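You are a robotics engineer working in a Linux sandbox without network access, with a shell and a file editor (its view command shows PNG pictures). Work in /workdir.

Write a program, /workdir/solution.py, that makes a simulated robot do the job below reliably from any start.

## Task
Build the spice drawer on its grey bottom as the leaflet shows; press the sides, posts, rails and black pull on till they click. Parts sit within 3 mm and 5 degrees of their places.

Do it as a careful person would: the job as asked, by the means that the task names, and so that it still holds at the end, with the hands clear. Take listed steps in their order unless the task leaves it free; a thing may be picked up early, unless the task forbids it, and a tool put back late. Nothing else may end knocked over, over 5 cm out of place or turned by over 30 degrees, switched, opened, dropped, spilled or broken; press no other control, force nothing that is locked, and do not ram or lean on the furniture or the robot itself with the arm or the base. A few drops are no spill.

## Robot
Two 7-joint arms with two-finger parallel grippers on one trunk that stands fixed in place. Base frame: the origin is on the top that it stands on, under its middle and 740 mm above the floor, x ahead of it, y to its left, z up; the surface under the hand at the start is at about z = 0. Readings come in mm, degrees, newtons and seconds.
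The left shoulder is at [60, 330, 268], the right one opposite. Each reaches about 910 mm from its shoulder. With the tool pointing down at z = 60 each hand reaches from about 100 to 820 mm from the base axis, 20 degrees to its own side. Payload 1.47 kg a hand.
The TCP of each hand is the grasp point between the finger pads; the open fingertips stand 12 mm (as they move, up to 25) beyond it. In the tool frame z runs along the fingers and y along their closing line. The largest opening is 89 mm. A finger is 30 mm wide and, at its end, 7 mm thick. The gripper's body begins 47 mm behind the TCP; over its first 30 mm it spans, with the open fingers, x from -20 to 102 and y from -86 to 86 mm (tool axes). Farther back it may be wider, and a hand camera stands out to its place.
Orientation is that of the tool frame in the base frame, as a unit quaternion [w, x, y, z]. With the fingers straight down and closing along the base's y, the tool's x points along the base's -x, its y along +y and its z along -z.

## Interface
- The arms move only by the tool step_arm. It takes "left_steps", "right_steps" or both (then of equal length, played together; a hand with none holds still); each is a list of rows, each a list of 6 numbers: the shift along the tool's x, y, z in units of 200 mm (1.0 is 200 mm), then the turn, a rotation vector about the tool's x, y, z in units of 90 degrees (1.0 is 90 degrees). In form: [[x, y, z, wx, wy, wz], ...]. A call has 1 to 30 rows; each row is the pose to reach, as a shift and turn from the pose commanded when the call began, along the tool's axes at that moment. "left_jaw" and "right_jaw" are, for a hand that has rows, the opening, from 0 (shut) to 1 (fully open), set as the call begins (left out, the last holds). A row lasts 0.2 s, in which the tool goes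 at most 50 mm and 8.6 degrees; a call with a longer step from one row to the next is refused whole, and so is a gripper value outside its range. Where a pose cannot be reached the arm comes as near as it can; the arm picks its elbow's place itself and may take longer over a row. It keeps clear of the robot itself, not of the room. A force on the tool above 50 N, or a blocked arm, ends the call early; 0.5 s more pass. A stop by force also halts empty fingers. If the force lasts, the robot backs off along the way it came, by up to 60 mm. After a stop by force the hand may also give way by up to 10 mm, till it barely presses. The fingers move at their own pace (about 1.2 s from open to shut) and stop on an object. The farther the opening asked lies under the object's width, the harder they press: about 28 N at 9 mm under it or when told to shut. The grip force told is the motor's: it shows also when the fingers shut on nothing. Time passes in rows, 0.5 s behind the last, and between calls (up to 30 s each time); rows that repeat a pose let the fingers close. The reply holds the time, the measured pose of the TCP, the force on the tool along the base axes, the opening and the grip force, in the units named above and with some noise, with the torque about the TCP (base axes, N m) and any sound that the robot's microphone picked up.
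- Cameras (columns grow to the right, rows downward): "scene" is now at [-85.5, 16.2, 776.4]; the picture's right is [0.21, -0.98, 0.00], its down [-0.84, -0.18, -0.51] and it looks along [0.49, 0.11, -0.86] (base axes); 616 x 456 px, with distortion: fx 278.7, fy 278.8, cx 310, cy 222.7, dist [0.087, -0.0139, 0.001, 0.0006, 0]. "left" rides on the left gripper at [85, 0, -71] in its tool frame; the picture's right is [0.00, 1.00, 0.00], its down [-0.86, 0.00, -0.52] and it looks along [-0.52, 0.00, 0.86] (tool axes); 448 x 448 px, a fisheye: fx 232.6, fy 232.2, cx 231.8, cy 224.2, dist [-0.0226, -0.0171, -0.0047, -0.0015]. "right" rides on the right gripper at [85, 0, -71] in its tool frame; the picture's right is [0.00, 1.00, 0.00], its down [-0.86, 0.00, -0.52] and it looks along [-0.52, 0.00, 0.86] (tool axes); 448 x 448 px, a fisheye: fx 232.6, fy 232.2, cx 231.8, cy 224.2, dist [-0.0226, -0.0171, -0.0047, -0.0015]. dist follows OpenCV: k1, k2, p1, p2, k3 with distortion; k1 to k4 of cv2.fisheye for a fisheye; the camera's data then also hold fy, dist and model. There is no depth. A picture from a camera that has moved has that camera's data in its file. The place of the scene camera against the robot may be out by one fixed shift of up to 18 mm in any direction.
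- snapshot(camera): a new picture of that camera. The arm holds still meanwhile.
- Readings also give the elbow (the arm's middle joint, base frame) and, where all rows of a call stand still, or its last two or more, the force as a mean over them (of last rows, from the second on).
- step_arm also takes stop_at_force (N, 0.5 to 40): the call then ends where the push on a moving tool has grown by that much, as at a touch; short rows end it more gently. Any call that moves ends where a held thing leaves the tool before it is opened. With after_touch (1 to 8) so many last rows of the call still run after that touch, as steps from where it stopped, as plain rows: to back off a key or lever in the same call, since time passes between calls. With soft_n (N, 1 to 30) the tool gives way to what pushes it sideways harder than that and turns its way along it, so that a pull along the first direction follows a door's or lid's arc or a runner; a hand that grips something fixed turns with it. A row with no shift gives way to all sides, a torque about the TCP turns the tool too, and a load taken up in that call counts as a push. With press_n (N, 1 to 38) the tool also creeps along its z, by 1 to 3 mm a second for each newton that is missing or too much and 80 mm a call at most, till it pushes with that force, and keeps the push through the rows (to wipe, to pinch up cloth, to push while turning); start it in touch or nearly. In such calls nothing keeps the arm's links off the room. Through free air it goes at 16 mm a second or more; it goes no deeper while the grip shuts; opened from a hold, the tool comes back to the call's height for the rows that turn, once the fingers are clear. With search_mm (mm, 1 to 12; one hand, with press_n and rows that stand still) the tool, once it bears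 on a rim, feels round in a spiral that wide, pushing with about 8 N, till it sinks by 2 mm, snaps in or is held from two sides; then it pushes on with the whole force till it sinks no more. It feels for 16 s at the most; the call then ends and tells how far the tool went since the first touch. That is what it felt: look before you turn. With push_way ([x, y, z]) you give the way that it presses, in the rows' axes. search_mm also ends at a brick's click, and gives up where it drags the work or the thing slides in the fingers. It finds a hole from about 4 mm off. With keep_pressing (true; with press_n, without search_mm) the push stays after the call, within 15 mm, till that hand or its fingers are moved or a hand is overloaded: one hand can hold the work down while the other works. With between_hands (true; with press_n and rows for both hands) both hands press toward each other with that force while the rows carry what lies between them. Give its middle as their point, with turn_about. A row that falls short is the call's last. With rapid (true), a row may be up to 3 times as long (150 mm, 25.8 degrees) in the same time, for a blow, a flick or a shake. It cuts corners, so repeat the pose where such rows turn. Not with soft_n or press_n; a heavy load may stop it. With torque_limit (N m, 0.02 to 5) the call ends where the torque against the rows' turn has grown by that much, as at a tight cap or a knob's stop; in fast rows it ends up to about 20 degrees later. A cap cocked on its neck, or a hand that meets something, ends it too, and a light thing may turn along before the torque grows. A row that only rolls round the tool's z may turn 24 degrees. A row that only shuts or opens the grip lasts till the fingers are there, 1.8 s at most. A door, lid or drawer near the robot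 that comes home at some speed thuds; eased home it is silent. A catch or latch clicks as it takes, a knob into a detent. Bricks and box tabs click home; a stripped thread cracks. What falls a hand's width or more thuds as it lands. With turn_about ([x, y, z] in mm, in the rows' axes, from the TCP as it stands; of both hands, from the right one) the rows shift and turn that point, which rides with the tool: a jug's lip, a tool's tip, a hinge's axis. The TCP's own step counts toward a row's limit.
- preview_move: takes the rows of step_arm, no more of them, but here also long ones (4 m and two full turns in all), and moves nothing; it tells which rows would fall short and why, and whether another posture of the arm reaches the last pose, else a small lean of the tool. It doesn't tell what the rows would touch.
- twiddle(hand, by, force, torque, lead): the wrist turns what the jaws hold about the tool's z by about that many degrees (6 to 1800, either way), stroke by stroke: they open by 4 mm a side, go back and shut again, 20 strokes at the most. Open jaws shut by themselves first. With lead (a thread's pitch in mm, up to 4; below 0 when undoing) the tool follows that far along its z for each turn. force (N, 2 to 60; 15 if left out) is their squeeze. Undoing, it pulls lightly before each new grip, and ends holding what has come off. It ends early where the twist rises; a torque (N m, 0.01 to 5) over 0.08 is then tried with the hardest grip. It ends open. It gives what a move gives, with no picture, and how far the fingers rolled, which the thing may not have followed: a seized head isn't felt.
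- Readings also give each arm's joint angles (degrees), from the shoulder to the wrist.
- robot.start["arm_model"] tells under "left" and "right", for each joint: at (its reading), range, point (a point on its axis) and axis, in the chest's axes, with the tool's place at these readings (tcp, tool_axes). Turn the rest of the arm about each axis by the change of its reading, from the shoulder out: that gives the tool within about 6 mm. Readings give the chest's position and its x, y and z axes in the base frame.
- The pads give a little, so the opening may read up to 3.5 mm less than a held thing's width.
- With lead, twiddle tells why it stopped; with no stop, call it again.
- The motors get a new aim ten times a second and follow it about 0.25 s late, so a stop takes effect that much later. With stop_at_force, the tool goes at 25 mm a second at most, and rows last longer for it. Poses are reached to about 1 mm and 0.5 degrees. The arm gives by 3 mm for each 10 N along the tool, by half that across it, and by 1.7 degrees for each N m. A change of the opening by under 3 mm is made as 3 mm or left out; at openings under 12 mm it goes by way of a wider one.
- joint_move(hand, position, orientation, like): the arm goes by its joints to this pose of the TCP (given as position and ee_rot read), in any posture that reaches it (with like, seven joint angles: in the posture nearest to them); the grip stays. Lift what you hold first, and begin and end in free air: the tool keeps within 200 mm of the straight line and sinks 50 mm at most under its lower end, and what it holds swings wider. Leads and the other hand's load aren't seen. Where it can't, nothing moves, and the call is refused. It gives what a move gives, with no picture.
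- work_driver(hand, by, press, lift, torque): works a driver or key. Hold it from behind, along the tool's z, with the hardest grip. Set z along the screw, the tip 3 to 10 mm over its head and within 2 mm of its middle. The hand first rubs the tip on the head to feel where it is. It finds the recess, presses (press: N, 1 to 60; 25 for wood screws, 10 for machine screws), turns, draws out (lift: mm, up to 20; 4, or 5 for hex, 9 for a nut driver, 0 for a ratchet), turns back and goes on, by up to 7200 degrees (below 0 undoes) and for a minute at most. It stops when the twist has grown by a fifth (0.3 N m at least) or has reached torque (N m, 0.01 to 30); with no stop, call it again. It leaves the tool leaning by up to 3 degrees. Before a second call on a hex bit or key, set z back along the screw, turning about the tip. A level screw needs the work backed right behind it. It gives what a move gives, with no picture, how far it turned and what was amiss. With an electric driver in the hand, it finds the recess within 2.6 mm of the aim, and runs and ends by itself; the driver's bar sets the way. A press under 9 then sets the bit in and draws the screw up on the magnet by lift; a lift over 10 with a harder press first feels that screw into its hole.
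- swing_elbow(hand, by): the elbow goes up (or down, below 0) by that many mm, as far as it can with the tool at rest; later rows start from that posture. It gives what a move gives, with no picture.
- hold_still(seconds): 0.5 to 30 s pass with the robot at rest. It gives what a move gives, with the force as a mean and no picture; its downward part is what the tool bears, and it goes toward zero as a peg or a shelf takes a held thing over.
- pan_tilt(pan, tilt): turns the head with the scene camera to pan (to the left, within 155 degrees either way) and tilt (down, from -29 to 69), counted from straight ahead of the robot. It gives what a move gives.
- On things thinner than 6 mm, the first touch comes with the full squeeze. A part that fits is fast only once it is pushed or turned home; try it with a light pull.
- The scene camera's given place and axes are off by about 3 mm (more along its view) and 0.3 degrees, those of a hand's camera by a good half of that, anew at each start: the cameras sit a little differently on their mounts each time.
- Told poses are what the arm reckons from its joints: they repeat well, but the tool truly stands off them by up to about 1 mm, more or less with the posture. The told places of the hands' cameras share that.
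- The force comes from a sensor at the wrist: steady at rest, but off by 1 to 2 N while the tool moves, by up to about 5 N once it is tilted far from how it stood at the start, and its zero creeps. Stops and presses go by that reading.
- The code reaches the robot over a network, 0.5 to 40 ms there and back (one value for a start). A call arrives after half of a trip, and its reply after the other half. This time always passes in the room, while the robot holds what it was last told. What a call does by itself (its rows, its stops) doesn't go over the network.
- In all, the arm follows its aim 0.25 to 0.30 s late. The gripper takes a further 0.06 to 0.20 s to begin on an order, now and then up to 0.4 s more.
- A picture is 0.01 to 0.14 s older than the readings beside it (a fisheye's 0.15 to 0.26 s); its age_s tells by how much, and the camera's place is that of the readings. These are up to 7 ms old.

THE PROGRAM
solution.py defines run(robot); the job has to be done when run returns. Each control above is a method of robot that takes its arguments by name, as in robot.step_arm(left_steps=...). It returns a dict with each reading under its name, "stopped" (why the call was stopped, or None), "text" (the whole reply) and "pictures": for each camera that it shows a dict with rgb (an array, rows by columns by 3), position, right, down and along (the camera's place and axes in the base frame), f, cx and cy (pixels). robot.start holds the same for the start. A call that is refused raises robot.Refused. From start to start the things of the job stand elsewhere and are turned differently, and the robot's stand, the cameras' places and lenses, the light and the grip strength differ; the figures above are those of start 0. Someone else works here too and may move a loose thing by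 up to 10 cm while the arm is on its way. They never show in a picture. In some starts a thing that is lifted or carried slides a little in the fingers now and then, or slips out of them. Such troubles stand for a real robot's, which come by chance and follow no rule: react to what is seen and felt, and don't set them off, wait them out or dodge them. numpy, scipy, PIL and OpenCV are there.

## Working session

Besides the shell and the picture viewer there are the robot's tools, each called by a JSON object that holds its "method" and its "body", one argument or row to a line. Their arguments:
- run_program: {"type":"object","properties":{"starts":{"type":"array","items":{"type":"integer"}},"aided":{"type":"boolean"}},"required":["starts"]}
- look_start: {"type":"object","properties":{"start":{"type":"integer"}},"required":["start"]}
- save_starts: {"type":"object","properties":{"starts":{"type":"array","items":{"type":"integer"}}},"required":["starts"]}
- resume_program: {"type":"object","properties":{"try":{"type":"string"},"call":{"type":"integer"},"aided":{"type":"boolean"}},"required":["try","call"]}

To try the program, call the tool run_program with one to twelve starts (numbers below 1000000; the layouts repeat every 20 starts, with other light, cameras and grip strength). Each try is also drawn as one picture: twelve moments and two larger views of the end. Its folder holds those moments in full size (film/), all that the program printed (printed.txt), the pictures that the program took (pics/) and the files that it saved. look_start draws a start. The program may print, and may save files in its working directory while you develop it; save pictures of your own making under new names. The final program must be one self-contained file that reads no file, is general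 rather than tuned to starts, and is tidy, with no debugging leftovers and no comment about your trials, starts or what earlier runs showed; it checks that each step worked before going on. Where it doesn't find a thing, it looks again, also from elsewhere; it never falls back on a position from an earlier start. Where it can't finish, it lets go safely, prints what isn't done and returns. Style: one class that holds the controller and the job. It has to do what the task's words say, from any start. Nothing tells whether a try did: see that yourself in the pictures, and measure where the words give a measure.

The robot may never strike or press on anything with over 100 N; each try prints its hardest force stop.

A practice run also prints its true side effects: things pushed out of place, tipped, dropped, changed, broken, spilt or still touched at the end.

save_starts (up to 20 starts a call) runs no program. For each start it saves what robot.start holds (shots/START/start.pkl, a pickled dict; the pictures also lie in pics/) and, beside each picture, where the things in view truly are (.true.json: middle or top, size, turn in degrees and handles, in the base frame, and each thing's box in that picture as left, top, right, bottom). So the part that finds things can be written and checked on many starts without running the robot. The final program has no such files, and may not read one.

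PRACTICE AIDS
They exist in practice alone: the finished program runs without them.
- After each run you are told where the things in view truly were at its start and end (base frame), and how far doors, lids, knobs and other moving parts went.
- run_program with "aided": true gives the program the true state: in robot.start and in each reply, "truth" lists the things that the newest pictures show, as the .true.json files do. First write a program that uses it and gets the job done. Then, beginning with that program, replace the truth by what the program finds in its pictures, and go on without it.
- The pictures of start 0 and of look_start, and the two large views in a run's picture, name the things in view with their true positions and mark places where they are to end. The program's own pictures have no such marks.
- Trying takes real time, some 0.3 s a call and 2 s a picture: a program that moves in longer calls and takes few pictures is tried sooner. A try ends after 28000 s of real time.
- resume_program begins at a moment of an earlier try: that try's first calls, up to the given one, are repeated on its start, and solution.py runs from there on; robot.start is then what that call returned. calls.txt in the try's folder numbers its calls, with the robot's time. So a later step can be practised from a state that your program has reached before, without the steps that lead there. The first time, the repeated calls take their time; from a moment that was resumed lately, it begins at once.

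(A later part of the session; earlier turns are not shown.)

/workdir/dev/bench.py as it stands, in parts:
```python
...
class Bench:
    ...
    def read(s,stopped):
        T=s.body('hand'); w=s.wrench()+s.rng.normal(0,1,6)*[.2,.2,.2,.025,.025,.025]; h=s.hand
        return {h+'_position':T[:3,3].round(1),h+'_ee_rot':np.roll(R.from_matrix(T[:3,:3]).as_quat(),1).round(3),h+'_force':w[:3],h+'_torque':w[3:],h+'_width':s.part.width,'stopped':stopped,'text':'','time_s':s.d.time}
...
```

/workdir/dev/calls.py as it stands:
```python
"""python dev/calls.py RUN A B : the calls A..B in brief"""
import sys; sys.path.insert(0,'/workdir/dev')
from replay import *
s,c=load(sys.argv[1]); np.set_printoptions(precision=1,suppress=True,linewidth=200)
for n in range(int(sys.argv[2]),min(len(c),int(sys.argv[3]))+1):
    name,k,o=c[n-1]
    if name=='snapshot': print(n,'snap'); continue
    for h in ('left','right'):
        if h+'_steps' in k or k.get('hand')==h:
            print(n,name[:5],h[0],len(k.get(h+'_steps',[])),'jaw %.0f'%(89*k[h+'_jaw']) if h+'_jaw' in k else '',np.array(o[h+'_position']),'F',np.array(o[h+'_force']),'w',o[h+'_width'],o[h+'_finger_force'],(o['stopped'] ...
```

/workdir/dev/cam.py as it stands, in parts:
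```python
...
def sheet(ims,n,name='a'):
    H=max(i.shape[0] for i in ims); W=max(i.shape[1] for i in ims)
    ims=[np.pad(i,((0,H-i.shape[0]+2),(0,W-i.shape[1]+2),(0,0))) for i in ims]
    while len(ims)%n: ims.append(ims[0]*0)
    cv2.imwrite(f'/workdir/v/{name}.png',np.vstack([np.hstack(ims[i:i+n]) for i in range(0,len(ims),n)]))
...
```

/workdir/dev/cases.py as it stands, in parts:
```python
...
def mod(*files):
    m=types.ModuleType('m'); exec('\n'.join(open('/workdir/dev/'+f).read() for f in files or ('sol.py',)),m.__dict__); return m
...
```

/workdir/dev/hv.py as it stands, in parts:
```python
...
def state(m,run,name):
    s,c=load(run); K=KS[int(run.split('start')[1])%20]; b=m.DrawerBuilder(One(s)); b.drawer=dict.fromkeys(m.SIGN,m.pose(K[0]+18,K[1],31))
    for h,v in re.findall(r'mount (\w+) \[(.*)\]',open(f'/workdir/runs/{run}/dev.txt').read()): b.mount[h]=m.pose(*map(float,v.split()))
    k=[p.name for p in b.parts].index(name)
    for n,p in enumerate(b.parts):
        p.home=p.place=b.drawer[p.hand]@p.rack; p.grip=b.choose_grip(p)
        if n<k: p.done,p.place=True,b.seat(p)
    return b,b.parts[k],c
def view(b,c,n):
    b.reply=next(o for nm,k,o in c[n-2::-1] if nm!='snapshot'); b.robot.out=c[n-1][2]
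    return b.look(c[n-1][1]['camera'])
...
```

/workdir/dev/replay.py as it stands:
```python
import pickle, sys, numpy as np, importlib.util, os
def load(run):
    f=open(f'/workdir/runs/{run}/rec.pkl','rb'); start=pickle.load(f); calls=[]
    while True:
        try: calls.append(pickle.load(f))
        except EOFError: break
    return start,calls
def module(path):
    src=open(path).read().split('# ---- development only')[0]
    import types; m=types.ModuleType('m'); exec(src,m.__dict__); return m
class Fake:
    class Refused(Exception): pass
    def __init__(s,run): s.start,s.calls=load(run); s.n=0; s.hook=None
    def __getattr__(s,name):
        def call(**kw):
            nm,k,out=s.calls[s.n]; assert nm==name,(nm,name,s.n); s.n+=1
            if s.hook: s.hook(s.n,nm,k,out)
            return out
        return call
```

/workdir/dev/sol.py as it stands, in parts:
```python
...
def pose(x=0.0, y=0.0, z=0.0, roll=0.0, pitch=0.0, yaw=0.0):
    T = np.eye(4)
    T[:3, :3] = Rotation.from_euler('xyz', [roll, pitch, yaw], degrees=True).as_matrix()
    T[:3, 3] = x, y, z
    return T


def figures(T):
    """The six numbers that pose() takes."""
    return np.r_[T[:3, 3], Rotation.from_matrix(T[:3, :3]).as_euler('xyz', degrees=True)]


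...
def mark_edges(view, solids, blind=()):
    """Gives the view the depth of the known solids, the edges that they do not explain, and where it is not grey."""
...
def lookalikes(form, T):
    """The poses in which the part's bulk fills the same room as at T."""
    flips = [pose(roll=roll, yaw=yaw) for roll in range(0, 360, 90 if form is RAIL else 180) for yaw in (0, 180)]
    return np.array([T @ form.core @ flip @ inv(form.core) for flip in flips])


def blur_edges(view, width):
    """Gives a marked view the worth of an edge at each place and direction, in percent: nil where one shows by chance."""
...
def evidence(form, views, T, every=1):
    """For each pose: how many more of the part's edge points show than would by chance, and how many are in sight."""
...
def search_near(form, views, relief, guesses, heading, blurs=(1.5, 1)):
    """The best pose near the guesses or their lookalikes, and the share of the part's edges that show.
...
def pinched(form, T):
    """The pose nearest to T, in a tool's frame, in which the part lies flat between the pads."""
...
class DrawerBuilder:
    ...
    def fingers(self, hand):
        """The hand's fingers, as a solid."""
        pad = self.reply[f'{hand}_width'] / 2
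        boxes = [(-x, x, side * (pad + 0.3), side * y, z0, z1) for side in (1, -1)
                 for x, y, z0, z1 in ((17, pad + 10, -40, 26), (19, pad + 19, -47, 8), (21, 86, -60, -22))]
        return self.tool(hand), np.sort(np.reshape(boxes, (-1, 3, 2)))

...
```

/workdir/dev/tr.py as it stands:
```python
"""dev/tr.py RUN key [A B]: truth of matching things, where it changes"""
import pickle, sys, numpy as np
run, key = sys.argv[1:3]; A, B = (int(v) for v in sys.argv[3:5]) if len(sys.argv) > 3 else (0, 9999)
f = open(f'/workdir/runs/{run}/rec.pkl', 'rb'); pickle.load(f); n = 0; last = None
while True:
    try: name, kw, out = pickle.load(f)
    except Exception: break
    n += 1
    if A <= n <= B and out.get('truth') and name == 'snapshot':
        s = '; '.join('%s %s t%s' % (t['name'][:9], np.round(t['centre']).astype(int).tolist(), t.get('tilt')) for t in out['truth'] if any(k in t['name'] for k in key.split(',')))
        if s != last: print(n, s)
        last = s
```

View /workdir/runs/045_start182/film.png

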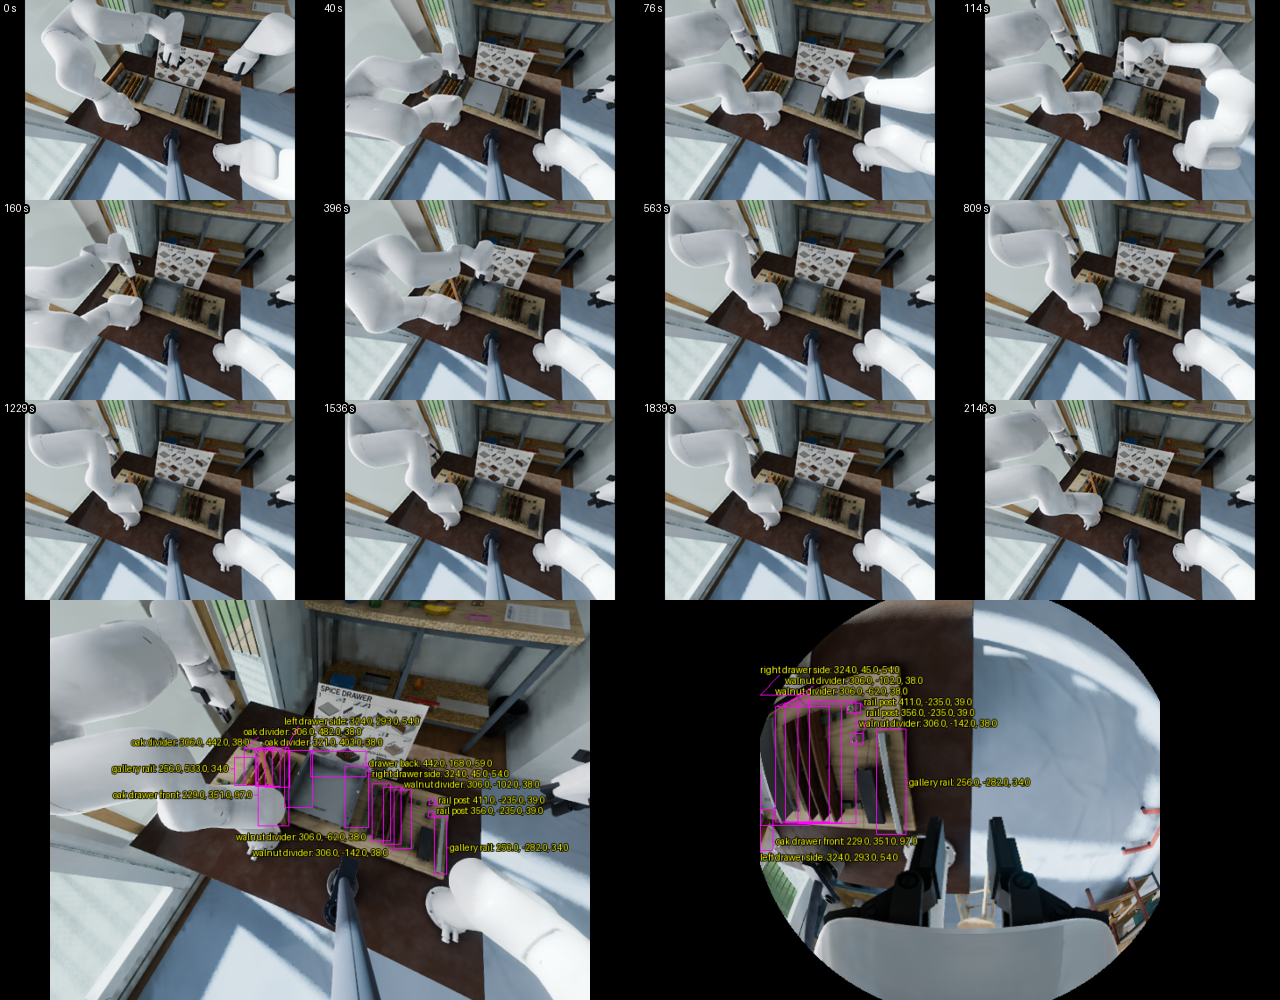

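```bash
cd /workdir && grep -E "^ +R |heard|STOP" runs/045_start182/dev.txt | sed -E 's/ +/ /g' | cut -c1-110 | head -90; python dev/tr.py 045_start182 front 118 700 | head
```

```text
 heard snap 63.5
 heard snap 94.8
 heard pop 124.9
 heard snap 126.6
 R DROPPED front #122 [ -45. 219. -110. 6. 2. -45.]
 R retrieve front #122
 heard pop 156.3
 heard snap 160.2
 R orbit #133 [-80. 219. 169.]
 R found [ -75. 212. 72. 13. 1. -139.] share 0.41 err [ 8.4 13.7 0. ] tilt 16
 R orbit #143 [-75. 212. 225.]
 R found [-86. 208. 70. 5. -7. 43.] share 0.34 err [-2.6 10.1 -2.3] tilt 16
 R found [-86. 208. 71. 5. -8. 43.] share 0.35 err [-2.3 10. -1.1] tilt 16
 R orbit #153 [ 41. 498. 169.]
 R found [123. 642. -15. 94. 1. 180.] share 0.38 err [207.3 444.6 -86.7] tilt 16
 R orbit #163 [123. 642. 138.]
 R found [-86. 205. 77. 6. -13. 44.] share 0.35 err [-2.1 8.3 4.6] tilt 16
 R orbit #173 [-86. 205. 230.]
 R found [159. 647. -12. 99. 1. 180.] share 0.37 err [244.3 449.9 -83.1] tilt 16
 R orbit #183 [159. 647. 141.]
 R found [157. 647. -12. 100. 1. 180.] share 0.38 err [241.3 451.2 -83.5] tilt 16
 R found [164. 647. -11. 103. -1. -0.] share 0.43 err [249.1 451.6 -81.8] tilt 16
 R orbit #193 [ 0. 0. 169.]
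 R found [144. 786. 16. -1. 0. 88.] share 0.54 err [228.9 590.1 -55.4] tilt 15
 R orbit #203 [144. 786. 169.]
 R found [143. 760. 14. -0. -0. 88.] share 0.48 err [228.2 564.1 -57.1] tilt 15
 R found [143. 762. 13. -0. -0. 88.] share 0.49 err [228.2 566. -58.2] tilt 15
 R orbit #213 [-190. 219. 169.]
 R found [198. 816. 14. 1. -1. -91.] share 0.57 err [282.8 621.5 -56.9] tilt 15
 R orbit #223 [198. 816. 167.]
 R found [147. 875. 16. -0. 1. 88.] share 0.58 err [232. 680.2 -55. ] tilt 15
 R orbit #233 [147. 875. 169.]
 R found [200. 873. 14. -0. -1. -92.] share 0.58 err [284.9 678.1 -56.5] tilt 15
 R orbit #243 [200. 873. 167.]
 R found [199. 830. 16. -0. 0. -92.] share 0.57 err [283.8 635.1 -54.7] tilt 15
 R orbit #253 [ 50. 219. 169.]
 R found [199. 834. 15. 0. 1. -92.] share 0.55 err [283.8 638.8 -56.4] tilt 15
 R orbit #263 [199. 834. 168.]
 R found [200. 875. 13. -0. 0. -92.] share 0.57 err [284.8 680.1 -58.4] tilt 15
 R orbit #273 [200. 875. 166.]
 R found [199. 832. 15. -0. 0. -92.] share 0.55 err [284. 636.8 -55.6] tilt 15
 R orbit #283 [199. 832. 168.]
 R found [199. 823. 15. -0. -1. -92.] share 0.53 err [283.7 628.1 -55.8] tilt 15
 R found [199. 823. 17. -0. -0. -92.] share 0.57 err [283.8 628.8 -53.8] tilt 15
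 R orbit #294 [199. 823. 169.]
 R found [198. 818. 44. -0. -11. -92.] share 0.55 err [283.2 623.5 -26.9] tilt 15
 R orbit #304 [198. 818. 197.]
 R found [148. 888. 15. 0. 1. 88.] share 0.56 err [232.7 693.4 -56.1] tilt 15
 R orbit #314 [148. 888. 168.]
 R found [147. 875. 15. 0. -0. 88.] share 0.55 err [232.1 680. -56.2] tilt 15
 R found [147. 877. 13. 0. -0. 88.] share 0.55 err [232.3 682.4 -57.6] tilt 15
 R orbit #325 [147. 877. 169.]
 R found [199. 824. 16. -0. 1. -92.] share 0.56 err [283.4 629.1 -54.7] tilt 15
 R orbit #335 [199. 824. 169.]
 R found [198. 825. 13. -0. -0. -92.] share 0.55 err [283.3 630.3 -57.9] tilt 15
 R found [198. 824. 13. 0. 0. -92.] share 0.56 err [283.2 629.1 -57.7] tilt 15
 R orbit #346 [198. 824. 169.]
 R found [147. 863. 13. -0. -0. 88.] share 0.55 err [231.7 668.1 -57.8] tilt 15
 R orbit #356 [147. 863. 166.]
 R found [147. 874. 13. -0. -0. 88.] share 0.58 err [231.7 678.9 -58.5] tilt 15
 R found [147. 873. 13. -0. -0. 88.] share 0.58 err [231.6 678.7 -58.5] tilt 15
 R orbit #367 [147. 873. 169.]
 R found [200. 863. 15. -0. -1. -92.] share 0.57 err [285.2 668.7 -55.7] tilt 15
 R orbit #377 [200. 863. 168.]
 R found [199. 827. 62. -0. -21. -92.] share 0.71 err [283.8 632.6 -9.3] tilt 15
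 R orbit #387 [199. 827. 215.]
 R found [205. 990. 13. -1. -0. -92.] share 0.61 err [290.1 795.2 -57.7] tilt 15
 R orbit #397 [205. 990. 166.]
 R found [205. 991. 13. -1. 0. -92.] share 0.61 err [289.8 796. -58.4] tilt 15
 R found [205. 990. 13. -1. 0. -92.] share 0.59 err [289.8 795.2 -58.1] tilt 15
 R orbit #408 [205. 990. 169.]
 R found [199. 826. 40. -1. -11. -92.] share 0.56 err [283.8 631.8 -31.1] tilt 15
 R orbit #418 [199. 826. 193.]
 R found [199. 816. 13. -0. 0. -92.] share 0.54 err [283.7 621.1 -58.2] tilt 15
 R found [199. 824. 13. -0. 0. -92.] share 0.54 err [283.7 629.7 -57.6] tilt 15
 R drag #418 [ -4. -39. -0.] cost 143.6 tilt 44
 STOP stopped in row 7 (left hand): the force on the tool passed its limit at 50 N (the readings are from afte
 STOP stopped (left hand): the force on the tool passed its limit at 55 N (the readings are from after the sto
 STOP stopped in row 2 (left hand): the force on the tool passed its limit at 50 N (the readings are from afte
 R EXC RuntimeError('the left hand cannot get to its place')
 R orbit #433 [199. 824. 169.]
 R found [199. 823. 14. -0. 0. -92.] share 0.57 err [284.8 628.1 -57.1] tilt 15
 R orbit #443 [199. 823. 167.]
 R found [199. 825. 16. 0. -0. -92.] share 0.57 err [284.8 630.2 -54.8] tilt 15
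 R found [199. 825. 16. -0. -0. -92.] share 0.58 err [284.7 630.2 -55. ] tilt 15
 R drag #443 [ -6. -39. -0.] cost 153.9 tilt 41
 STOP stopped in row 7 (left hand): the force on the tool passed its limit at 50 N (the readings are from afte
 STOP stopped (left hand): the force on the tool passed its limit at 54 N (the readings are from after the sto
 STOP stopped in row 2 (left hand): the force on the tool passed its limit at 72 N (the readings are from afte
 R EXC RuntimeError('the left hand cannot get to its place')
126 oak drawe [243, 369, 103] t16
130 oak drawe [242, 370, 104] t16
132 oak drawe [239, 372, 104] t16
136 oak drawe [241, 369, 103] t16
138 oak drawe [241, 368, 103] t16
166 oak drawe [241, 367, 102] t16
170 oak drawe [240, 367, 102] t16
186 oak drawe [240, 366, 102] t15
206 oak drawe [240, 365, 102] t15
430 oak drawe [239, 365, 102] t15
```

```bash
cd /workdir && for r in 184 188 189; do echo == $r; awk '/^front/ {p=1} /SET DOWN/ {if (p) exit} p' runs/045_start$r/dev.txt | cut -c1-115 | awk '/g56/ {n++; if (n>14) next} /felt/ {n=0} {print}'; done
```

```text
== 184
front 135.4 #118
   fit locate [-0.89  0.19 -0.1   0.    0.    0.17] 0.79 124
   TRUE oak drawer front [  1.1  -8.6 -51.1] tilt 0
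   fit see_drawer [-0.46 -0.37  0.45 -0.   -0.    0.08] 0.83 145
   fit see_drawer [-0.02  0.    0.01 -0.    0.   -0.  ] 0.89 83
     #135 insert err [ 0.12 -0.53 -0.46 -0.   -0.16  0.14] [-0.  -0.2  0. ]
     #136 g56 aim -1.1  0.0  0.0  6.0 -1.1 | is -2.4  0.3  0.8  7.2 -1.6 | F -0.8  0.1  0.3  0.3  0.7
      heard pop 156.3
     #137 g56 aim -1.3  0.0  0.0  6.0 -3.3 | is -0.9  0.2  0.1  5.7 -2.5 | F -0.6  0.2 -0.1  0.3  0.2
     #138 g56 aim -1.5  0.0  0.0  6.0 -5.5 | is -1.9  0.6 -0.2  6.8 -6.1 | F  0.2  0.0 -0.0  0.5 -0.5
     #139 g56 aim  0.1  0.0  0.0 -1.1 -5.5 | is -0.5  0.7 -0.1 -0.1 -6.2 | F -0.4 -0.0 -0.1  0.2  0.1
     #140 g56 aim -0.0  0.0  0.0 -3.3 -5.5 | is -0.4  0.3 -0.1 -0.8 -5.5 | F  2.1 -0.2  0.1  2.2 -0.1
     #141 g56 aim  1.0  0.8  0.0 -1.1 -5.5 | is -0.2  1.7  0.3  0.6 -5.8 | F -0.3  0.3 -0.2  0.8 -0.5
     #142 g56 aim  0.9  0.9  0.0 -2.2 -5.5 | is -0.3  1.2 -0.3  0.2 -5.5 | F -0.0  0.4  0.3  1.9 -0.1
     #143 g56 aim  1.3  1.6  0.1 -1.1 -5.5 | is  0.2  1.4 -0.1  0.2 -5.7 | F -1.9  0.2 -0.1  0.3  0.6
     #144 g56 aim  0.9  1.6  0.1 -2.2 -5.5 | is  0.2  1.3 -0.2  0.1 -5.8 | F -0.1  0.1  0.0  2.0 -0.5
     #145 g56 aim  1.3  0.4  0.1 -1.1 -5.5 | is  0.1  1.3 -0.2 -0.0 -6.1 | F -0.4  0.0 -0.0  0.8  0.1
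     #146 g56 aim  1.2  0.4  0.1 -2.2 -5.5 | is -0.0  1.3 -0.2 -0.1 -5.8 | F  0.2  0.1 -0.0  2.1 -0.2
     #147 g56 aim  1.7 -0.6  0.1 -1.1 -5.5 | is  0.3 -0.1 -0.2 -0.6 -5.5 | F -2.6  0.2 -0.2  0.1  0.4
     #148 g56 aim  1.0 -0.6  0.1 -2.2 -5.5 | is  0.3 -0.3 -0.4 -1.4 -5.6 | F -1.4  0.1 -0.3  0.4  0.1
     #149 g56 aim  0.7 -0.6  0.0 -3.3 -5.5 | is  0.2 -0.3 -0.4 -2.6 -5.8 | F -1.7 -0.2 -0.1  0.2  0.3
      heard pop 167.0
      STOP stopped in row 6 (left hand): the force on the tool changed by as much as was asked; the commanded pose 
   felt None grip [  0.03  -0.   -10.07  -0.    -0.2    0.  ]
== 188
front 136.0 #117
   fit locate [-0.74 -0.5   0.02  0.    0.   -0.11] 0.75 122
      STOP stopped in row 10 (left hand): the arm was blocked; the commanded pose is now the measured one
   TRUE oak drawer front [  5.8  -9.6 -51.9] tilt 2
   fit see_drawer [ 0.55  0.64 -0.95  0.    0.01  0.07] 0.85 118
   fit see_drawer [-0.   -0.1   0.    0.    0.   -0.05] 0.94 37
     #137 insert err [ 0.19 -0.24 -0.46  0.02  0.05 -0.19] [0.4 0.  0.1]
     #138 g56 aim -1.1  0.0  0.0  6.0 -1.1 | is -0.8  0.4 -0.0  5.7 -1.3 | F -0.1  0.2  0.1 -0.3  0.1
     #139 g56 aim -1.1  0.0  0.0  6.0 -3.3 | is -0.7  0.4 -0.1  6.2 -1.2 | F  0.3  0.2 -0.2 -0.1  2.2
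     #140 g56 aim -1.0  0.0  0.8  6.0 -1.1 | is -0.5  0.2 -0.3  6.3  0.2 | F -0.3  0.2 -0.3 -0.3  2.7
     #141 g56 aim -1.1  0.0  1.6  6.0 -1.1 | is -0.3  0.8  1.7  5.1 -0.3 | F -0.0 -0.0 -0.3 -0.3  1.0
     #142 g56 aim -1.1  0.0  0.4  6.0 -1.1 | is -1.3 -0.5  0.3  7.1 -0.2 | F -0.3  0.0 -0.0 -0.2  0.7
     #143 g56 aim -1.2  0.0  0.4  6.0 -2.2 | is -1.2 -0.5  0.8  6.7 -0.2 | F -0.8  0.1 -0.0 -0.4  3.3
      heard pop 166.2
     #144 g56 aim -1.4  0.0 -0.6  6.0 -1.1 | is -0.7  0.4  0.3  6.5 -0.5 | F  0.3  0.1  0.6 -0.2  1.5
      heard snap 166.9
     #145 g56 aim -1.3  0.0 -1.4  6.0 -1.1 | is -0.9 -0.6 -0.7  6.1 -0.0 | F -0.2  0.0  1.0 -0.3  2.0
     #146 g56 aim -1.4  0.0 -2.2  6.0 -1.1 | is -0.9  0.3 -0.8  6.6 -0.1 | F -0.5 -0.0  1.5 -0.3  2.4
     #147 g56 aim -1.5  0.0 -1.0  6.0 -1.1 | is -0.8  0.3 -0.8  6.6 -0.0 | F -0.7  0.0  1.6 -0.3  2.6
     #148 g56 aim -1.7  0.0  0.0  6.0 -1.1 | is -1.7  0.6 -0.6  6.7 -0.2 | F  0.4 -0.0  0.1 -0.2  1.8
     #149 g56 aim -1.6  0.0  1.0  6.0 -1.1 | is -1.2 -0.6  0.6  6.2 -0.0 | F -0.1  0.0 -0.1 -0.1  0.8
     #150 g56 aim -1.6  0.0  1.0  6.0 -2.2 | is -1.2 -0.2  0.4  7.0  0.0 | F -0.1  0.1 -0.2 -0.4  2.5
     #151 g56 aim -1.6  0.0  2.0  6.0 -1.1 | is -1.3 -0.2  2.4  6.2 -0.2 | F -0.0  0.1 -0.1 -0.2  1.0
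   felt None grip [ 1.19 -0.   -9.05 -0.   -6.7  -0.  ]
   TRUE oak drawer front [  5.6  -9.5 -52.4] tilt 1
   fit see_drawer [ 0.06 -0.34 -1.05  0.    0.02 -0.02] 0.84 118
   fit see_drawer [-0.   -0.11  0.    0.    0.   -0.05] 0.91 38
     #175 insert err [ 0.27  0.22  0.56  0.09  0.14 -0.09] [-0.4 -0.1  0.2]
     #176 g56 aim  1.1  0.0  0.0 -1.1  6.0 | is  0.8 -0.4 -0.5 -1.2  5.7 | F  0.3  0.0  0.1  0.2 -0.3
     #177 g56 aim  1.2  0.0  0.0 -3.3  6.0 | is  1.2 -0.7 -0.5 -3.6  5.7 | F  0.5  0.2  0.1  0.3 -0.4
     #178 g56 aim  1.3  0.0  0.0 -5.5  6.0 | is  1.0 -1.1 -0.8 -5.4  6.2 | F  0.1  0.3 -0.0  0.3 -0.1
     #179 g56 aim -0.1  0.0  0.0 -5.5 -1.1 | is -0.1 -0.6 -0.3 -5.4 -0.1 | F  0.3 -0.1  0.1  0.1  0.9
     #180 g56 aim -0.0  0.0  0.0 -5.5 -3.3 | is  0.1  0.2  0.1 -4.8 -0.6 | F -1.9 -0.0 -0.4 -0.0  3.9
     #181 g56 aim -0.9  0.0  0.8 -5.5 -1.1 | is -0.3  0.1  0.6 -5.9 -0.6 | F  0.4  0.0  0.1 -0.1  2.4
     #182 g56 aim -1.3  0.0  1.6 -5.5 -1.1 | is -1.4  0.1  1.0 -5.8 -0.2 | F  0.2 -0.1 -0.1  0.4  1.5
     #183 g56 aim -1.7  0.0  0.4 -5.5 -1.1 | is -1.2 -0.8  0.5 -5.7  0.2 | F -0.6  0.3  0.3  0.4  1.9
     #184 g56 aim -2.3  0.1 -0.6 -5.5 -1.1 | is -2.0 -0.4 -0.5 -6.3 -0.4 | F  0.7 -0.2  0.4 -0.0  2.2
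     #185 g56 aim -2.5  0.1 -1.4 -5.5 -1.1 | is -1.9 -0.5 -0.5 -6.7 -0.1 | F  1.1 -0.2  0.5  0.2  1.3
     #186 g56 aim -2.7  0.1 -2.2 -5.5 -1.1 | is -1.8 -0.6 -1.3 -6.7  0.1 | F  0.9  0.1  2.1  0.2  1.5
     #187 g56 aim -2.5  0.1 -1.1 -5.5 -2.2 | is -2.1 -1.1 -1.2 -5.5 -0.4 | F  0.4  0.2  0.6 -0.0  2.8
     #188 g56 aim -2.8  0.1 -1.0 -5.5 -1.1 | is -1.9 -1.1 -1.2 -5.7  0.0 | F  0.2  0.2  0.5  0.1  2.9
     #189 g56 aim -3.2  0.1  0.0 -5.5 -1.1 | is -3.1 -0.2 -0.7 -5.2 -0.5 | F  0.5 -0.0  0.1  0.3  1.4
      heard pop 203.8
      heard snap 204.6
   felt None grip [ 1.59 -0.   -9.61 -0.   -5.07 -0.  ]
== 189
front 130.5 #116
   fit locate [-1.49 -0.52  0.43 -0.    0.   -0.  ] 0.77 122
   TRUE oak drawer front [  8.1  -8.8 -52. ] tilt 3
   fit see_drawer [-1.27 -1.05 -0.24  0.    0.01 -0.32] 0.68 127
   fit see_drawer [ 0.17 -0.    0.01 -0.    0.    0.  ] 0.84 54
     #133 insert err [ 0.11  0.44 -0.07 -0.05  0.13 -0.03] [ 0.1 -0.   0. ]
     #134 g56 aim -1.1  0.0  0.0  6.0 -1.1 | is -1.4  0.3 -0.2  6.3 -1.4 | F  0.1  0.1  0.0  0.1 -0.1
     #135 g56 aim -1.1  0.0  0.0  6.0 -3.3 | is -0.6 -0.5 -1.1  6.1 -2.9 | F -0.4  0.1  0.0 -0.5  0.2
     #136 g56 aim -1.2  0.0  0.0  6.0 -5.5 | is -1.0  0.0 -0.8  6.5 -4.2 | F -0.2  0.2 -0.1  0.1  1.5
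     #137 g56 aim -1.2  0.0  0.8  6.0 -1.1 | is -0.8 -0.2  0.4  6.3 -0.3 | F  0.7  0.0 -0.1  0.4  0.4
     #138 g56 aim -1.0  0.0  0.8  6.0 -2.2 | is -0.8 -0.5  0.8  6.2 -0.4 | F -1.0  0.2  0.6 -0.3  3.3
      heard pop 154.9
     #139 g56 aim -1.3  0.0  1.6  6.0 -1.1 | is -0.6 -0.0  0.6  6.3 -0.2 | F -0.6  0.2  0.3 -0.1  2.5
      heard snap 155.7
     #140 g56 aim -1.4  0.0  0.4  6.0 -1.1 | is -0.6 -0.6  0.7  5.6  0.1 | F  0.7 -0.0  0.3 -0.1  1.6
     #141 g56 aim -1.3  0.0 -0.6  6.0 -1.1 | is -0.7 -0.5 -1.0  6.6 -0.1 | F -0.5  0.2  0.6 -0.0  1.9
     #142 g56 aim -1.4  0.0 -1.4  6.0 -1.1 | is -0.7 -0.5 -1.0  6.5 -0.0 | F -0.8  0.2  0.5 -0.1  2.0
     #143 g56 aim -1.6  0.0 -2.2  6.0 -1.1 | is -0.9 -0.5 -1.3  5.9  0.0 | F  0.5  0.1  0.5  0.0  1.4
     #144 g56 aim -1.4  0.0 -1.0  6.0 -1.1 | is -1.1 -0.5 -1.4  6.3  0.0 | F -0.4  0.1  0.5 -0.0  1.8
     #145 g56 aim -1.5  0.0  0.0  6.0 -1.1 | is -1.1 -0.5 -1.4  6.3  0.0 | F -0.6  0.1  0.4 -0.0  1.9
     #146 g56 aim -1.7  0.0  1.0  6.0 -1.1 | is -1.2 -0.8  0.4  5.7 -0.2 | F  0.2  0.1 -0.1 -0.0  0.6
     #147 g56 aim -1.6  0.0  1.0  6.0 -2.2 | is -1.2 -0.8  0.5  6.3 -0.0 | F -0.1  0.1  0.6 -0.0  2.8
   felt None grip [ 1.07 -0.   -8.85 -0.   -5.57 -0.  ]
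   TRUE oak drawer front [  7.   -8.5 -53.7] tilt 1
   fit see_drawer [-0.15  0.56 -0.24 -0.    0.01  0.13] 0.69 132
   fit see_drawer [ 0.2  -0.01  0.01  0.    0.   -0.01] 0.82 63
     #171 insert err [ 0.19 -0.65  0.27 -0.07 -0.02 -0.06] [0.2 0.  0.3]
     #172 g56 aim  1.1  0.0  0.0 -1.1  6.0 | is  1.1  0.2  0.3 -1.5  6.1 | F  0.2  0.0  0.0  0.0 -0.3
     #173 g56 aim  1.1  0.0  0.0 -3.3  6.0 | is  0.8  0.8  0.3 -3.0  6.2 | F  0.2  0.0  0.0 -0.0 -0.3
     #174 g56 aim  1.2  0.0  0.0 -5.5  6.0 | is  1.8 -0.1 -0.0 -6.4  5.6 | F -0.0 -0.0 -0.1  0.0 -0.1
     #175 g56 aim -0.1  0.0  0.0 -5.5 -1.1 | is  0.3  0.3  0.0 -5.5 -0.3 | F  0.0  0.2  0.0  0.0  0.1
     #176 g56 aim -0.1  0.0  0.0 -5.5 -3.3 | is  0.4  0.3  0.1 -5.8 -0.6 | F -0.6  0.2  0.0  0.1  3.6
     #177 g56 aim -0.7  0.0  0.8 -5.5 -1.1 | is  0.5 -1.2 -0.1 -6.5 -0.2 | F  0.8 -0.0 -0.8 -0.0  1.6
     #178 g56 aim -0.9  0.0  1.6 -5.5 -1.1 | is -0.0 -0.2  0.2 -5.9 -0.3 | F  0.5 -0.0 -1.5 -0.0  1.5
     #179 g56 aim -1.3  0.0  0.4 -5.5 -1.1 | is -0.7 -0.3  0.2 -5.9  0.2 | F  1.0 -0.1 -0.0 -0.0  2.1
     #180 g56 aim -1.4  0.0 -0.6 -5.5 -1.1 | is -0.8 -0.5  0.3 -5.8  0.0 | F  0.8 -0.0 -0.1 -0.0  2.1
     #181 g56 aim -1.7  0.0 -1.4 -5.5 -1.1 | is -1.8 -0.2 -1.2 -5.6 -0.2 | F  0.2 -0.0  0.5  0.0  1.7
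     #182 g56 aim -2.1  0.0 -2.2 -5.5 -1.1 | is -1.6 -0.6 -1.5 -5.1 -0.0 | F -0.5  0.1  0.7  0.1  1.7
     #183 g56 aim -2.6  0.0 -1.0 -5.5 -1.1 | is -2.3  0.0 -1.6 -5.5 -0.0 | F  0.7 -0.0  0.0  0.1  1.0
     #184 g56 aim -2.9  0.0  0.0 -5.5 -1.1 | is -2.2  0.4 -0.2 -5.3 -0.2 | F  0.5  0.2 -0.1  0.0  1.5
     #185 g56 aim -3.2  0.0  1.0 -5.5 -1.1 | is -2.2  0.3  0.0 -5.4  0.1 | F  0.3 -0.0 -0.6 -0.0  1.7
      heard pop 194.2
   felt None grip [ 1.28 -0.   -9.14 -0.   -4.73 -0.  ]
```

```bash
cd /workdir && for d in runs/039* runs/043* runs/045*; do echo -n "$(basename $d) "; awk '/^front/ {p=1} /^oak divider 1/ {exit} p && /felt/ {printf "%s ", ($2=="None" ? "FAIL" : "ok")} p && /g56/ {n++} END {print n}' $d/dev.txt; done | paste - - -
```

```text
039_start66 ok 16	039_start67 ok 6	039_start68 ok 6
039_start69 ok 10	039_start70 ok 6	039_start71 ok 29
039_start72 ok 10	039_start73 ok 14	039_start74 ok 11
039_start75 ok 14	039_start76 ok 23	039_start77 ok 13
043_start78 ok 6	043_start79 ok 21	043_start80 ok 6
043_start81 ok 6	043_start82 ok 10	043_start83 ok 10
043_start84 ok 10	043_start85 ok 11	043_start86 ok 10
043_start87 ok 10	043_start88 ok 9	043_start92 ok 11
045_start180 ok 11	045_start181 ok 6	045_start182 
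045_start183 ok 6	045_start184 FAIL ok 31	045_start185 ok 10
045_start186 FAIL FAIL ok 26	045_start187 ok 6	045_start188 FAIL FAIL ok 73
045_start189 FAIL FAIL ok 64	045_start190 ok 6	045_start191 ok 10
```

```bash
cd /workdir && for d in runs/039* runs/043* runs/045*; do echo -n "$(basename $d) "; awk '/^front/ {p=1} /^oak divider 1/ {exit} p && /TRUE/ {$1=$2=$3=$4=""; printf "%s ", $0} END {print ""}' $d/dev.txt; done | sed -E 's/ +/ /g' | paste - -; python dev/calls.py 045_start188 117 130 | cut -c1-150;  python dev/calls.py 045_start189 116 126 | cut -c1-150; grep -h "blocked" runs/0{39,43,45}*/dev.txt | wc -l;  grep -l "blocked" runs/0*/dev.txt
```

```text
039_start66 [ -0.6 -8.1 -51.4] tilt 0 	039_start67 [ 0.9 -9. -51.3] tilt 0 
039_start68 [ -0. -8.4 -50.9] tilt 0 	039_start69 [ -0.1 -8.3 -51.6] tilt 0 
039_start70 [ 0.1 -9.1 -50.9] tilt 0 	039_start71 [ 1. -8.2 -51.6] tilt 0 
039_start72 [ -1.2 -8.4 -51.4] tilt 0 	039_start73 [ 1.3 -8.2 -51.2] tilt 0 
039_start74 [ -0.1 -8.2 -51.4] tilt 0 	039_start75 [ -1. -8.6 -50.6] tilt 0 
039_start76 [ 0.8 -8.6 -52. ] tilt 1 	039_start77 [ 0.6 -9.9 -52. ] tilt 0 
043_start78 [ 0.9 -9.1 -51.8] tilt 1 	043_start79 [ 0.8 -9.4 -50.8] tilt 0 
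043_start80 [ 0.7 -8.9 -52. ] tilt 1 	043_start81 [ -0.1 -9.3 -51.1] tilt 1 
043_start82 [ 0.2 -8.6 -51.2] tilt 0 	043_start83 [ 0.1 -9. -54.5] tilt 0 
043_start84 [ -1. -8.5 -51.2] tilt 0 	043_start85 [ 0.1 -9. -51.9] tilt 0 
043_start86 [ 1.3 -9. -50.8] tilt 0 	043_start87 [ -0. -8.6 -51.5] tilt 0 
043_start88 [ -0.1 -8.1 -54.7] tilt 1 	043_start92 [ -0.8 -8.1 -54.9] tilt 1 
045_start180 [ 0.7 -9.1 -55.8] tilt 1 	045_start181 [ 1.1 -9.1 -50.9] tilt 1 
045_start182 	045_start183 [ 0.4 -8.8 -51.7] tilt 1 
045_start184 [ 1.1 -8.6 -51.1] tilt 0 [ 0.2 -9.1 -51.4] tilt 0 	045_start185 [ 0.5 -8.5 -51.6] tilt 0 
045_start186 [ -0.2 -8.7 -57.1] tilt 1 [ 0.1 -8.8 -52. ] tilt 0 [ 0.1 -8.7 -51.8] tilt 1 	045_start187 [ 0.4 -8.8 -51.7] tilt 0 
045_start188 [ 5.8 -9.6 -51.9] tilt 2 [ 5.6 -9.5 -52.4] tilt 1 [ 1.4 -9. -52.1] tilt 0 	045_start189 [ 8.1 -8.8 -52. ] tilt 3 [ 7. -8.5 -53.7] tilt 1 [ 0.8 -8.5 -51.2] tilt 0 
045_start190 [ -0.4 -8.4 -51.5] tilt 0 	045_start191 [ -0.4 -8.6 -51.7] tilt 0 
117 snap
118 step_ l 14 jaw 34 [304.5 608.4 183.8] F [ 0.2 -0.2  0. ] w 33.6 0.0  
118 step_ r 14  [ 340.7 -419.1  280.8] F [-0.3  0.3 -0.2] w 26.4 0.0  
119 snap
120 step_ l 1  [304.3 608.3 140.8] F [ 0.1 -0.1  0.3] w 33.6 0.1  
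121 step_ l 6  [304.7 607.1 113.4] F [0. 0. 0.] w 33.6 0.0  
122 step_ l 1 jaw 0 [304.8 607.2 113.4] F [0.1 0.4 0.1] w 18.0 27.8  
123 step_ l 2  [304.  607.4 129.7] F [ 0.2 -0.1 -4.7] w 18.0 27.6  
124 step_ l 17  [242.9 406.6 225.8] F [-0.1  0.1 -5.7] w 18.0 27.9 stopped in row 10 (left hand): the arm was blocked; the comm 
125 step_ r 2  [ 340.  -420.6  281. ] F [-0.3  0.4 -0.7] w 26.4 0.1  
126 joint l 0  [161.7 171.  267.5] F [ 0.2 -0.1 -4.8] w 18.0 27.8  
127 step_ l 4  [161.9 171.  207.3] F [-0.2  0.1 -4.4] w 18.0 28.6  
128 snap
129 step_ l 1  [179.4 168.5 193.2] F [ 0.2  0.  -4.4] w 18.0 28.2  
130 step_ l 1  [179.6 168.6 193.5] F [-0.2 -0.1 -4.6] w 18.0 27.7  
116 snap
117 step_ l 14 jaw 34 [306.7 609.1 183.5] F [ 0.  -0.1  0. ] w 33.6 0.1  
117 step_ r 14  [ 338.4 -419.4  279.4] F [-0.3  0.4  0.1] w 26.4 0.0  
118 snap
119 step_ l 1  [305.4 608.1 141.9] F [-0.2 -0.5 -0.3] w 33.6 0.0  
120 step_ l 6  [305.3 607.7 114.4] F [ 0.  -0.2  0.1] w 33.6 0.1  
121 step_ l 1 jaw 0 [305.3 607.6 114.4] F [ 0.1 -0.5  0. ] w 18.1 27.5  
122 step_ l 2  [304.6 607.3 130.2] F [-0.1 -0.1 -5. ] w 18.1 27.5  
123 step_ l 17  [162.  171.6 209. ] F [ 0.3  0.1 -4.9] w 18.1 27.9  
124 snap
125 step_ l 1  [178.2 166.5 194.8] F [ 0.3 -0.6 -4.9] w 18.1 27.8  
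126 step_ l 1  [178.1 167.  194.8] F [ 0.2 -0.2 -5. ] w 18.1 27.8  
1
runs/030_start2/dev.txt
runs/035_start166/dev.txt
runs/035_start177/dev.txt
runs/045_start188/dev.txt
```

```bash
cd /workdir && cat > dev/r4.py <<'E'
from hv import *
from cases import mod
import warnings; warnings.filterwarnings('ignore')
m=mod('sol.py'); run='045_start180'
b,p,c=state(m,run,'left rail'); hand,other='left','right'; form=m.RAIL
ims=[]
for end in (667,738,1286,1357):
    ns=[n for n in range(end-17,end) if c[n-1][0]=='snapshot']; views=[]
    for n in ns:
        v=view(b,c,n); tool,fingers=b.fingers(other); v.raw=np.asarray(c[n-1][2]['pictures'][hand]['rgb'])
        v.eye,v.fingers=m.inv(tool)@v.eye,(m.inv(tool)@v.tool,v.fingers[1]); m.mark_edges(v,[(np.eye(4),fingers)]); views.append(v)
    guess=m.pose(0,0,105-0,pitch=90)@m.inv(form.core)
    f=m.search_near(form,views,None,[guess]*3,guess[:3,0],(5,3,1.5,1))
    L=m.lookalikes(form,f.pose); ev=m.evidence(form,views,L)[0]
    print(end,b.reply[other+'_width'],m.figures(m.inv(guess@form.core)@f.pose@form.core),'%.2f'%f.share,ev,[np.round(-T[:2,2]).astype(int).tolist() for T in L[::2]])
    for v in views:
        im=np.ascontiguousarray((255*(v.raw/255.)**0.7).astype(np.uint8)[...,::-1]); im=cv2.resize(im[:340,170:300],None,fx=2.4,fy=2.4,interpolation=cv2.INTER_CUBIC); ims.append(im)
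cam.sheet(ims[:4]+ims[8:12],4,'a')
E
cd dev && python r4.py
```

```text
667 12.0 [  0.3   2.    2.8 -99.5   1.2   0.2] 0.54 [84.7 84.9 46.4 59.7 79.1 79.1 59.7 46.9] [[0, -1], [-1, 0], [0, 1], [1, 0]]
738 12.0 [ -0.8   0.8  -1.9 110.6   0.1 179.8] 0.52 [76.7 76.9 45.8 51.2 65.1 65.1 51.2 45.8] [[0, -1], [1, 0], [0, 1], [-1, 0]]
1286 12.7 [  -2.7   -0.3   -3.  -116.9   -0.3    0.5] 0.55 [82.7 82.7 49.3 45.3 73.1 73.2 45.3 49.4] [[0, -1], [-1, 0], [0, 1], [1, 0]]
1357 13.2 [-1.8 -0.8 -2.4 69.5  0.4 -0.6] 0.49 [63.6 63.9 22.7 31.8 44.2 44.3 30.9 22.5] [[0, 1], [1, 0], [0, -1], [-1, 0]]
```

View /workdir/v/a.png

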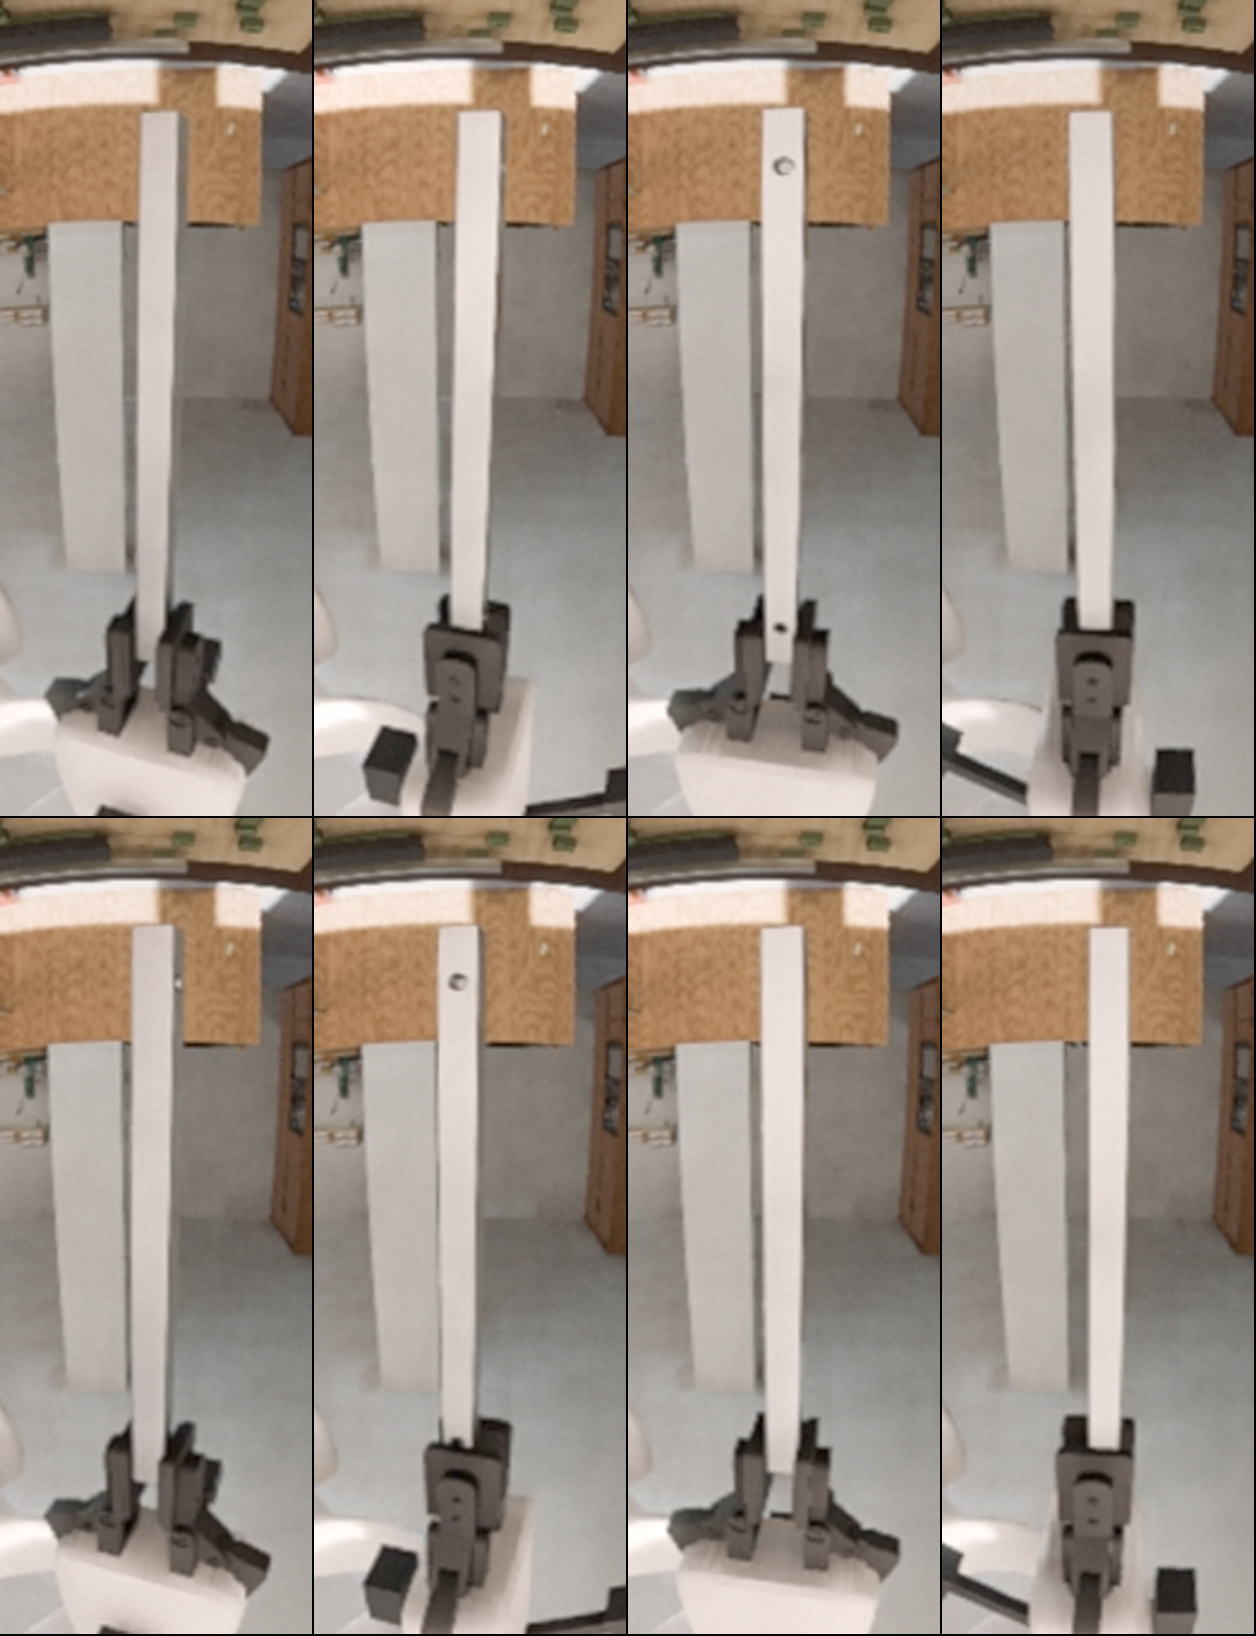

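```bash
cd /workdir/dev && python - <<'E'
s=open('r4.py').read()
s=s.replace("    for v in views:\n        im=np","""    P=m.lookalikes(form,m.pinched(form,f.pose))[::2]
    for w in (1,1.5,2):
        for v in views: m.blur_edges(v,w)
        print('   ',w,m.evidence(form,views,P)[0],[int(np.argmax([-T[:3,2]@(v.eye[:3,3]-T[:3,3]) for v in views])) for T in P], 2*np.abs((P@form.core)[:,1,:3])@form.half)
    for v in views:
        im=np""").replace("cam.sheet(ims[:4]+ims[8:12],4,'a')","cam.sheet([i[:260] for i in ims],8,'a')")
open('r4.py','w').write(s)
E
python r4.py
```

```text
667 12.0 [  0.3   2.    2.8 -99.5   1.2   0.2] 0.54 [84.7 84.9 46.4 59.7 79.1 79.1 59.7 46.9] [[0, -1], [-1, 0], [0, 1], [1, 0]]
    1 [-24.7 -43.9 -26.7 -34.7] [1, 0, 3, 2] [13. 12. 13. 12.]
    1.5 [10.4 -8.  10.6  3.1] [1, 0, 3, 2] [13. 12. 13. 12.]
    2 [41.7 26.9 44.2 39.2] [1, 0, 3, 2] [13. 12. 13. 12.]
738 12.0 [ -0.8   0.8  -1.9 110.6   0.1 179.8] 0.52 [76.7 76.9 45.8 51.2 65.1 65.1 51.2 45.8] [[0, -1], [1, 0], [0, 1], [-1, 0]]
    1 [-27.5 -39.9 -28.1 -47.8] [1, 2, 3, 0] [13.1 12.1 13.1 12.1]
    1.5 [  3.5  -3.8   3.7 -13. ] [1, 2, 3, 0] [13.1 12.1 13.1 12.1]
    2 [36.  33.9 37.1 24. ] [1, 2, 3, 0] [13.1 12.1 13.1 12.1]
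1286 12.7 [  -2.7   -0.3   -3.  -116.9   -0.3    0.5] 0.55 [82.7 82.7 49.3 45.3 73.1 73.2 45.3 49.4] [[0, -1], [-1, 0], [0, 1], [1, 0]]
    1 [-13.4 -28.8 -10.2 -24.3] [1, 0, 3, 2] [13.3 12.3 13.3 12.3]
    1.5 [17.9 11.8 23.8 14.1] [1, 0, 3, 2] [13.3 12.3 13.3 12.3]
    2 [49.2 48.  56.7 48.9] [1, 0, 3, 2] [13.3 12.3 13.3 12.3]
1357 13.2 [-1.8 -0.8 -2.4 69.5  0.4 -0.6] 0.49 [63.6 63.9 22.7 31.8 44.2 44.3 30.9 22.5] [[0, 1], [1, 0], [0, -1], [-1, 0]]
    1 [-34.3 -33.9 -28.9 -41.9] [3, 2, 1, 0] [13.1 12.1 13.1 12.1]
    1.5 [ -5.7  -2.6  -0.9 -11.3] [3, 2, 1, 0] [13.1 12.1 13.1 12.1]
    2 [23.7 27.5 26.5 19.9] [3, 2, 1, 0] [13.1 12.1 13.1 12.1]
```

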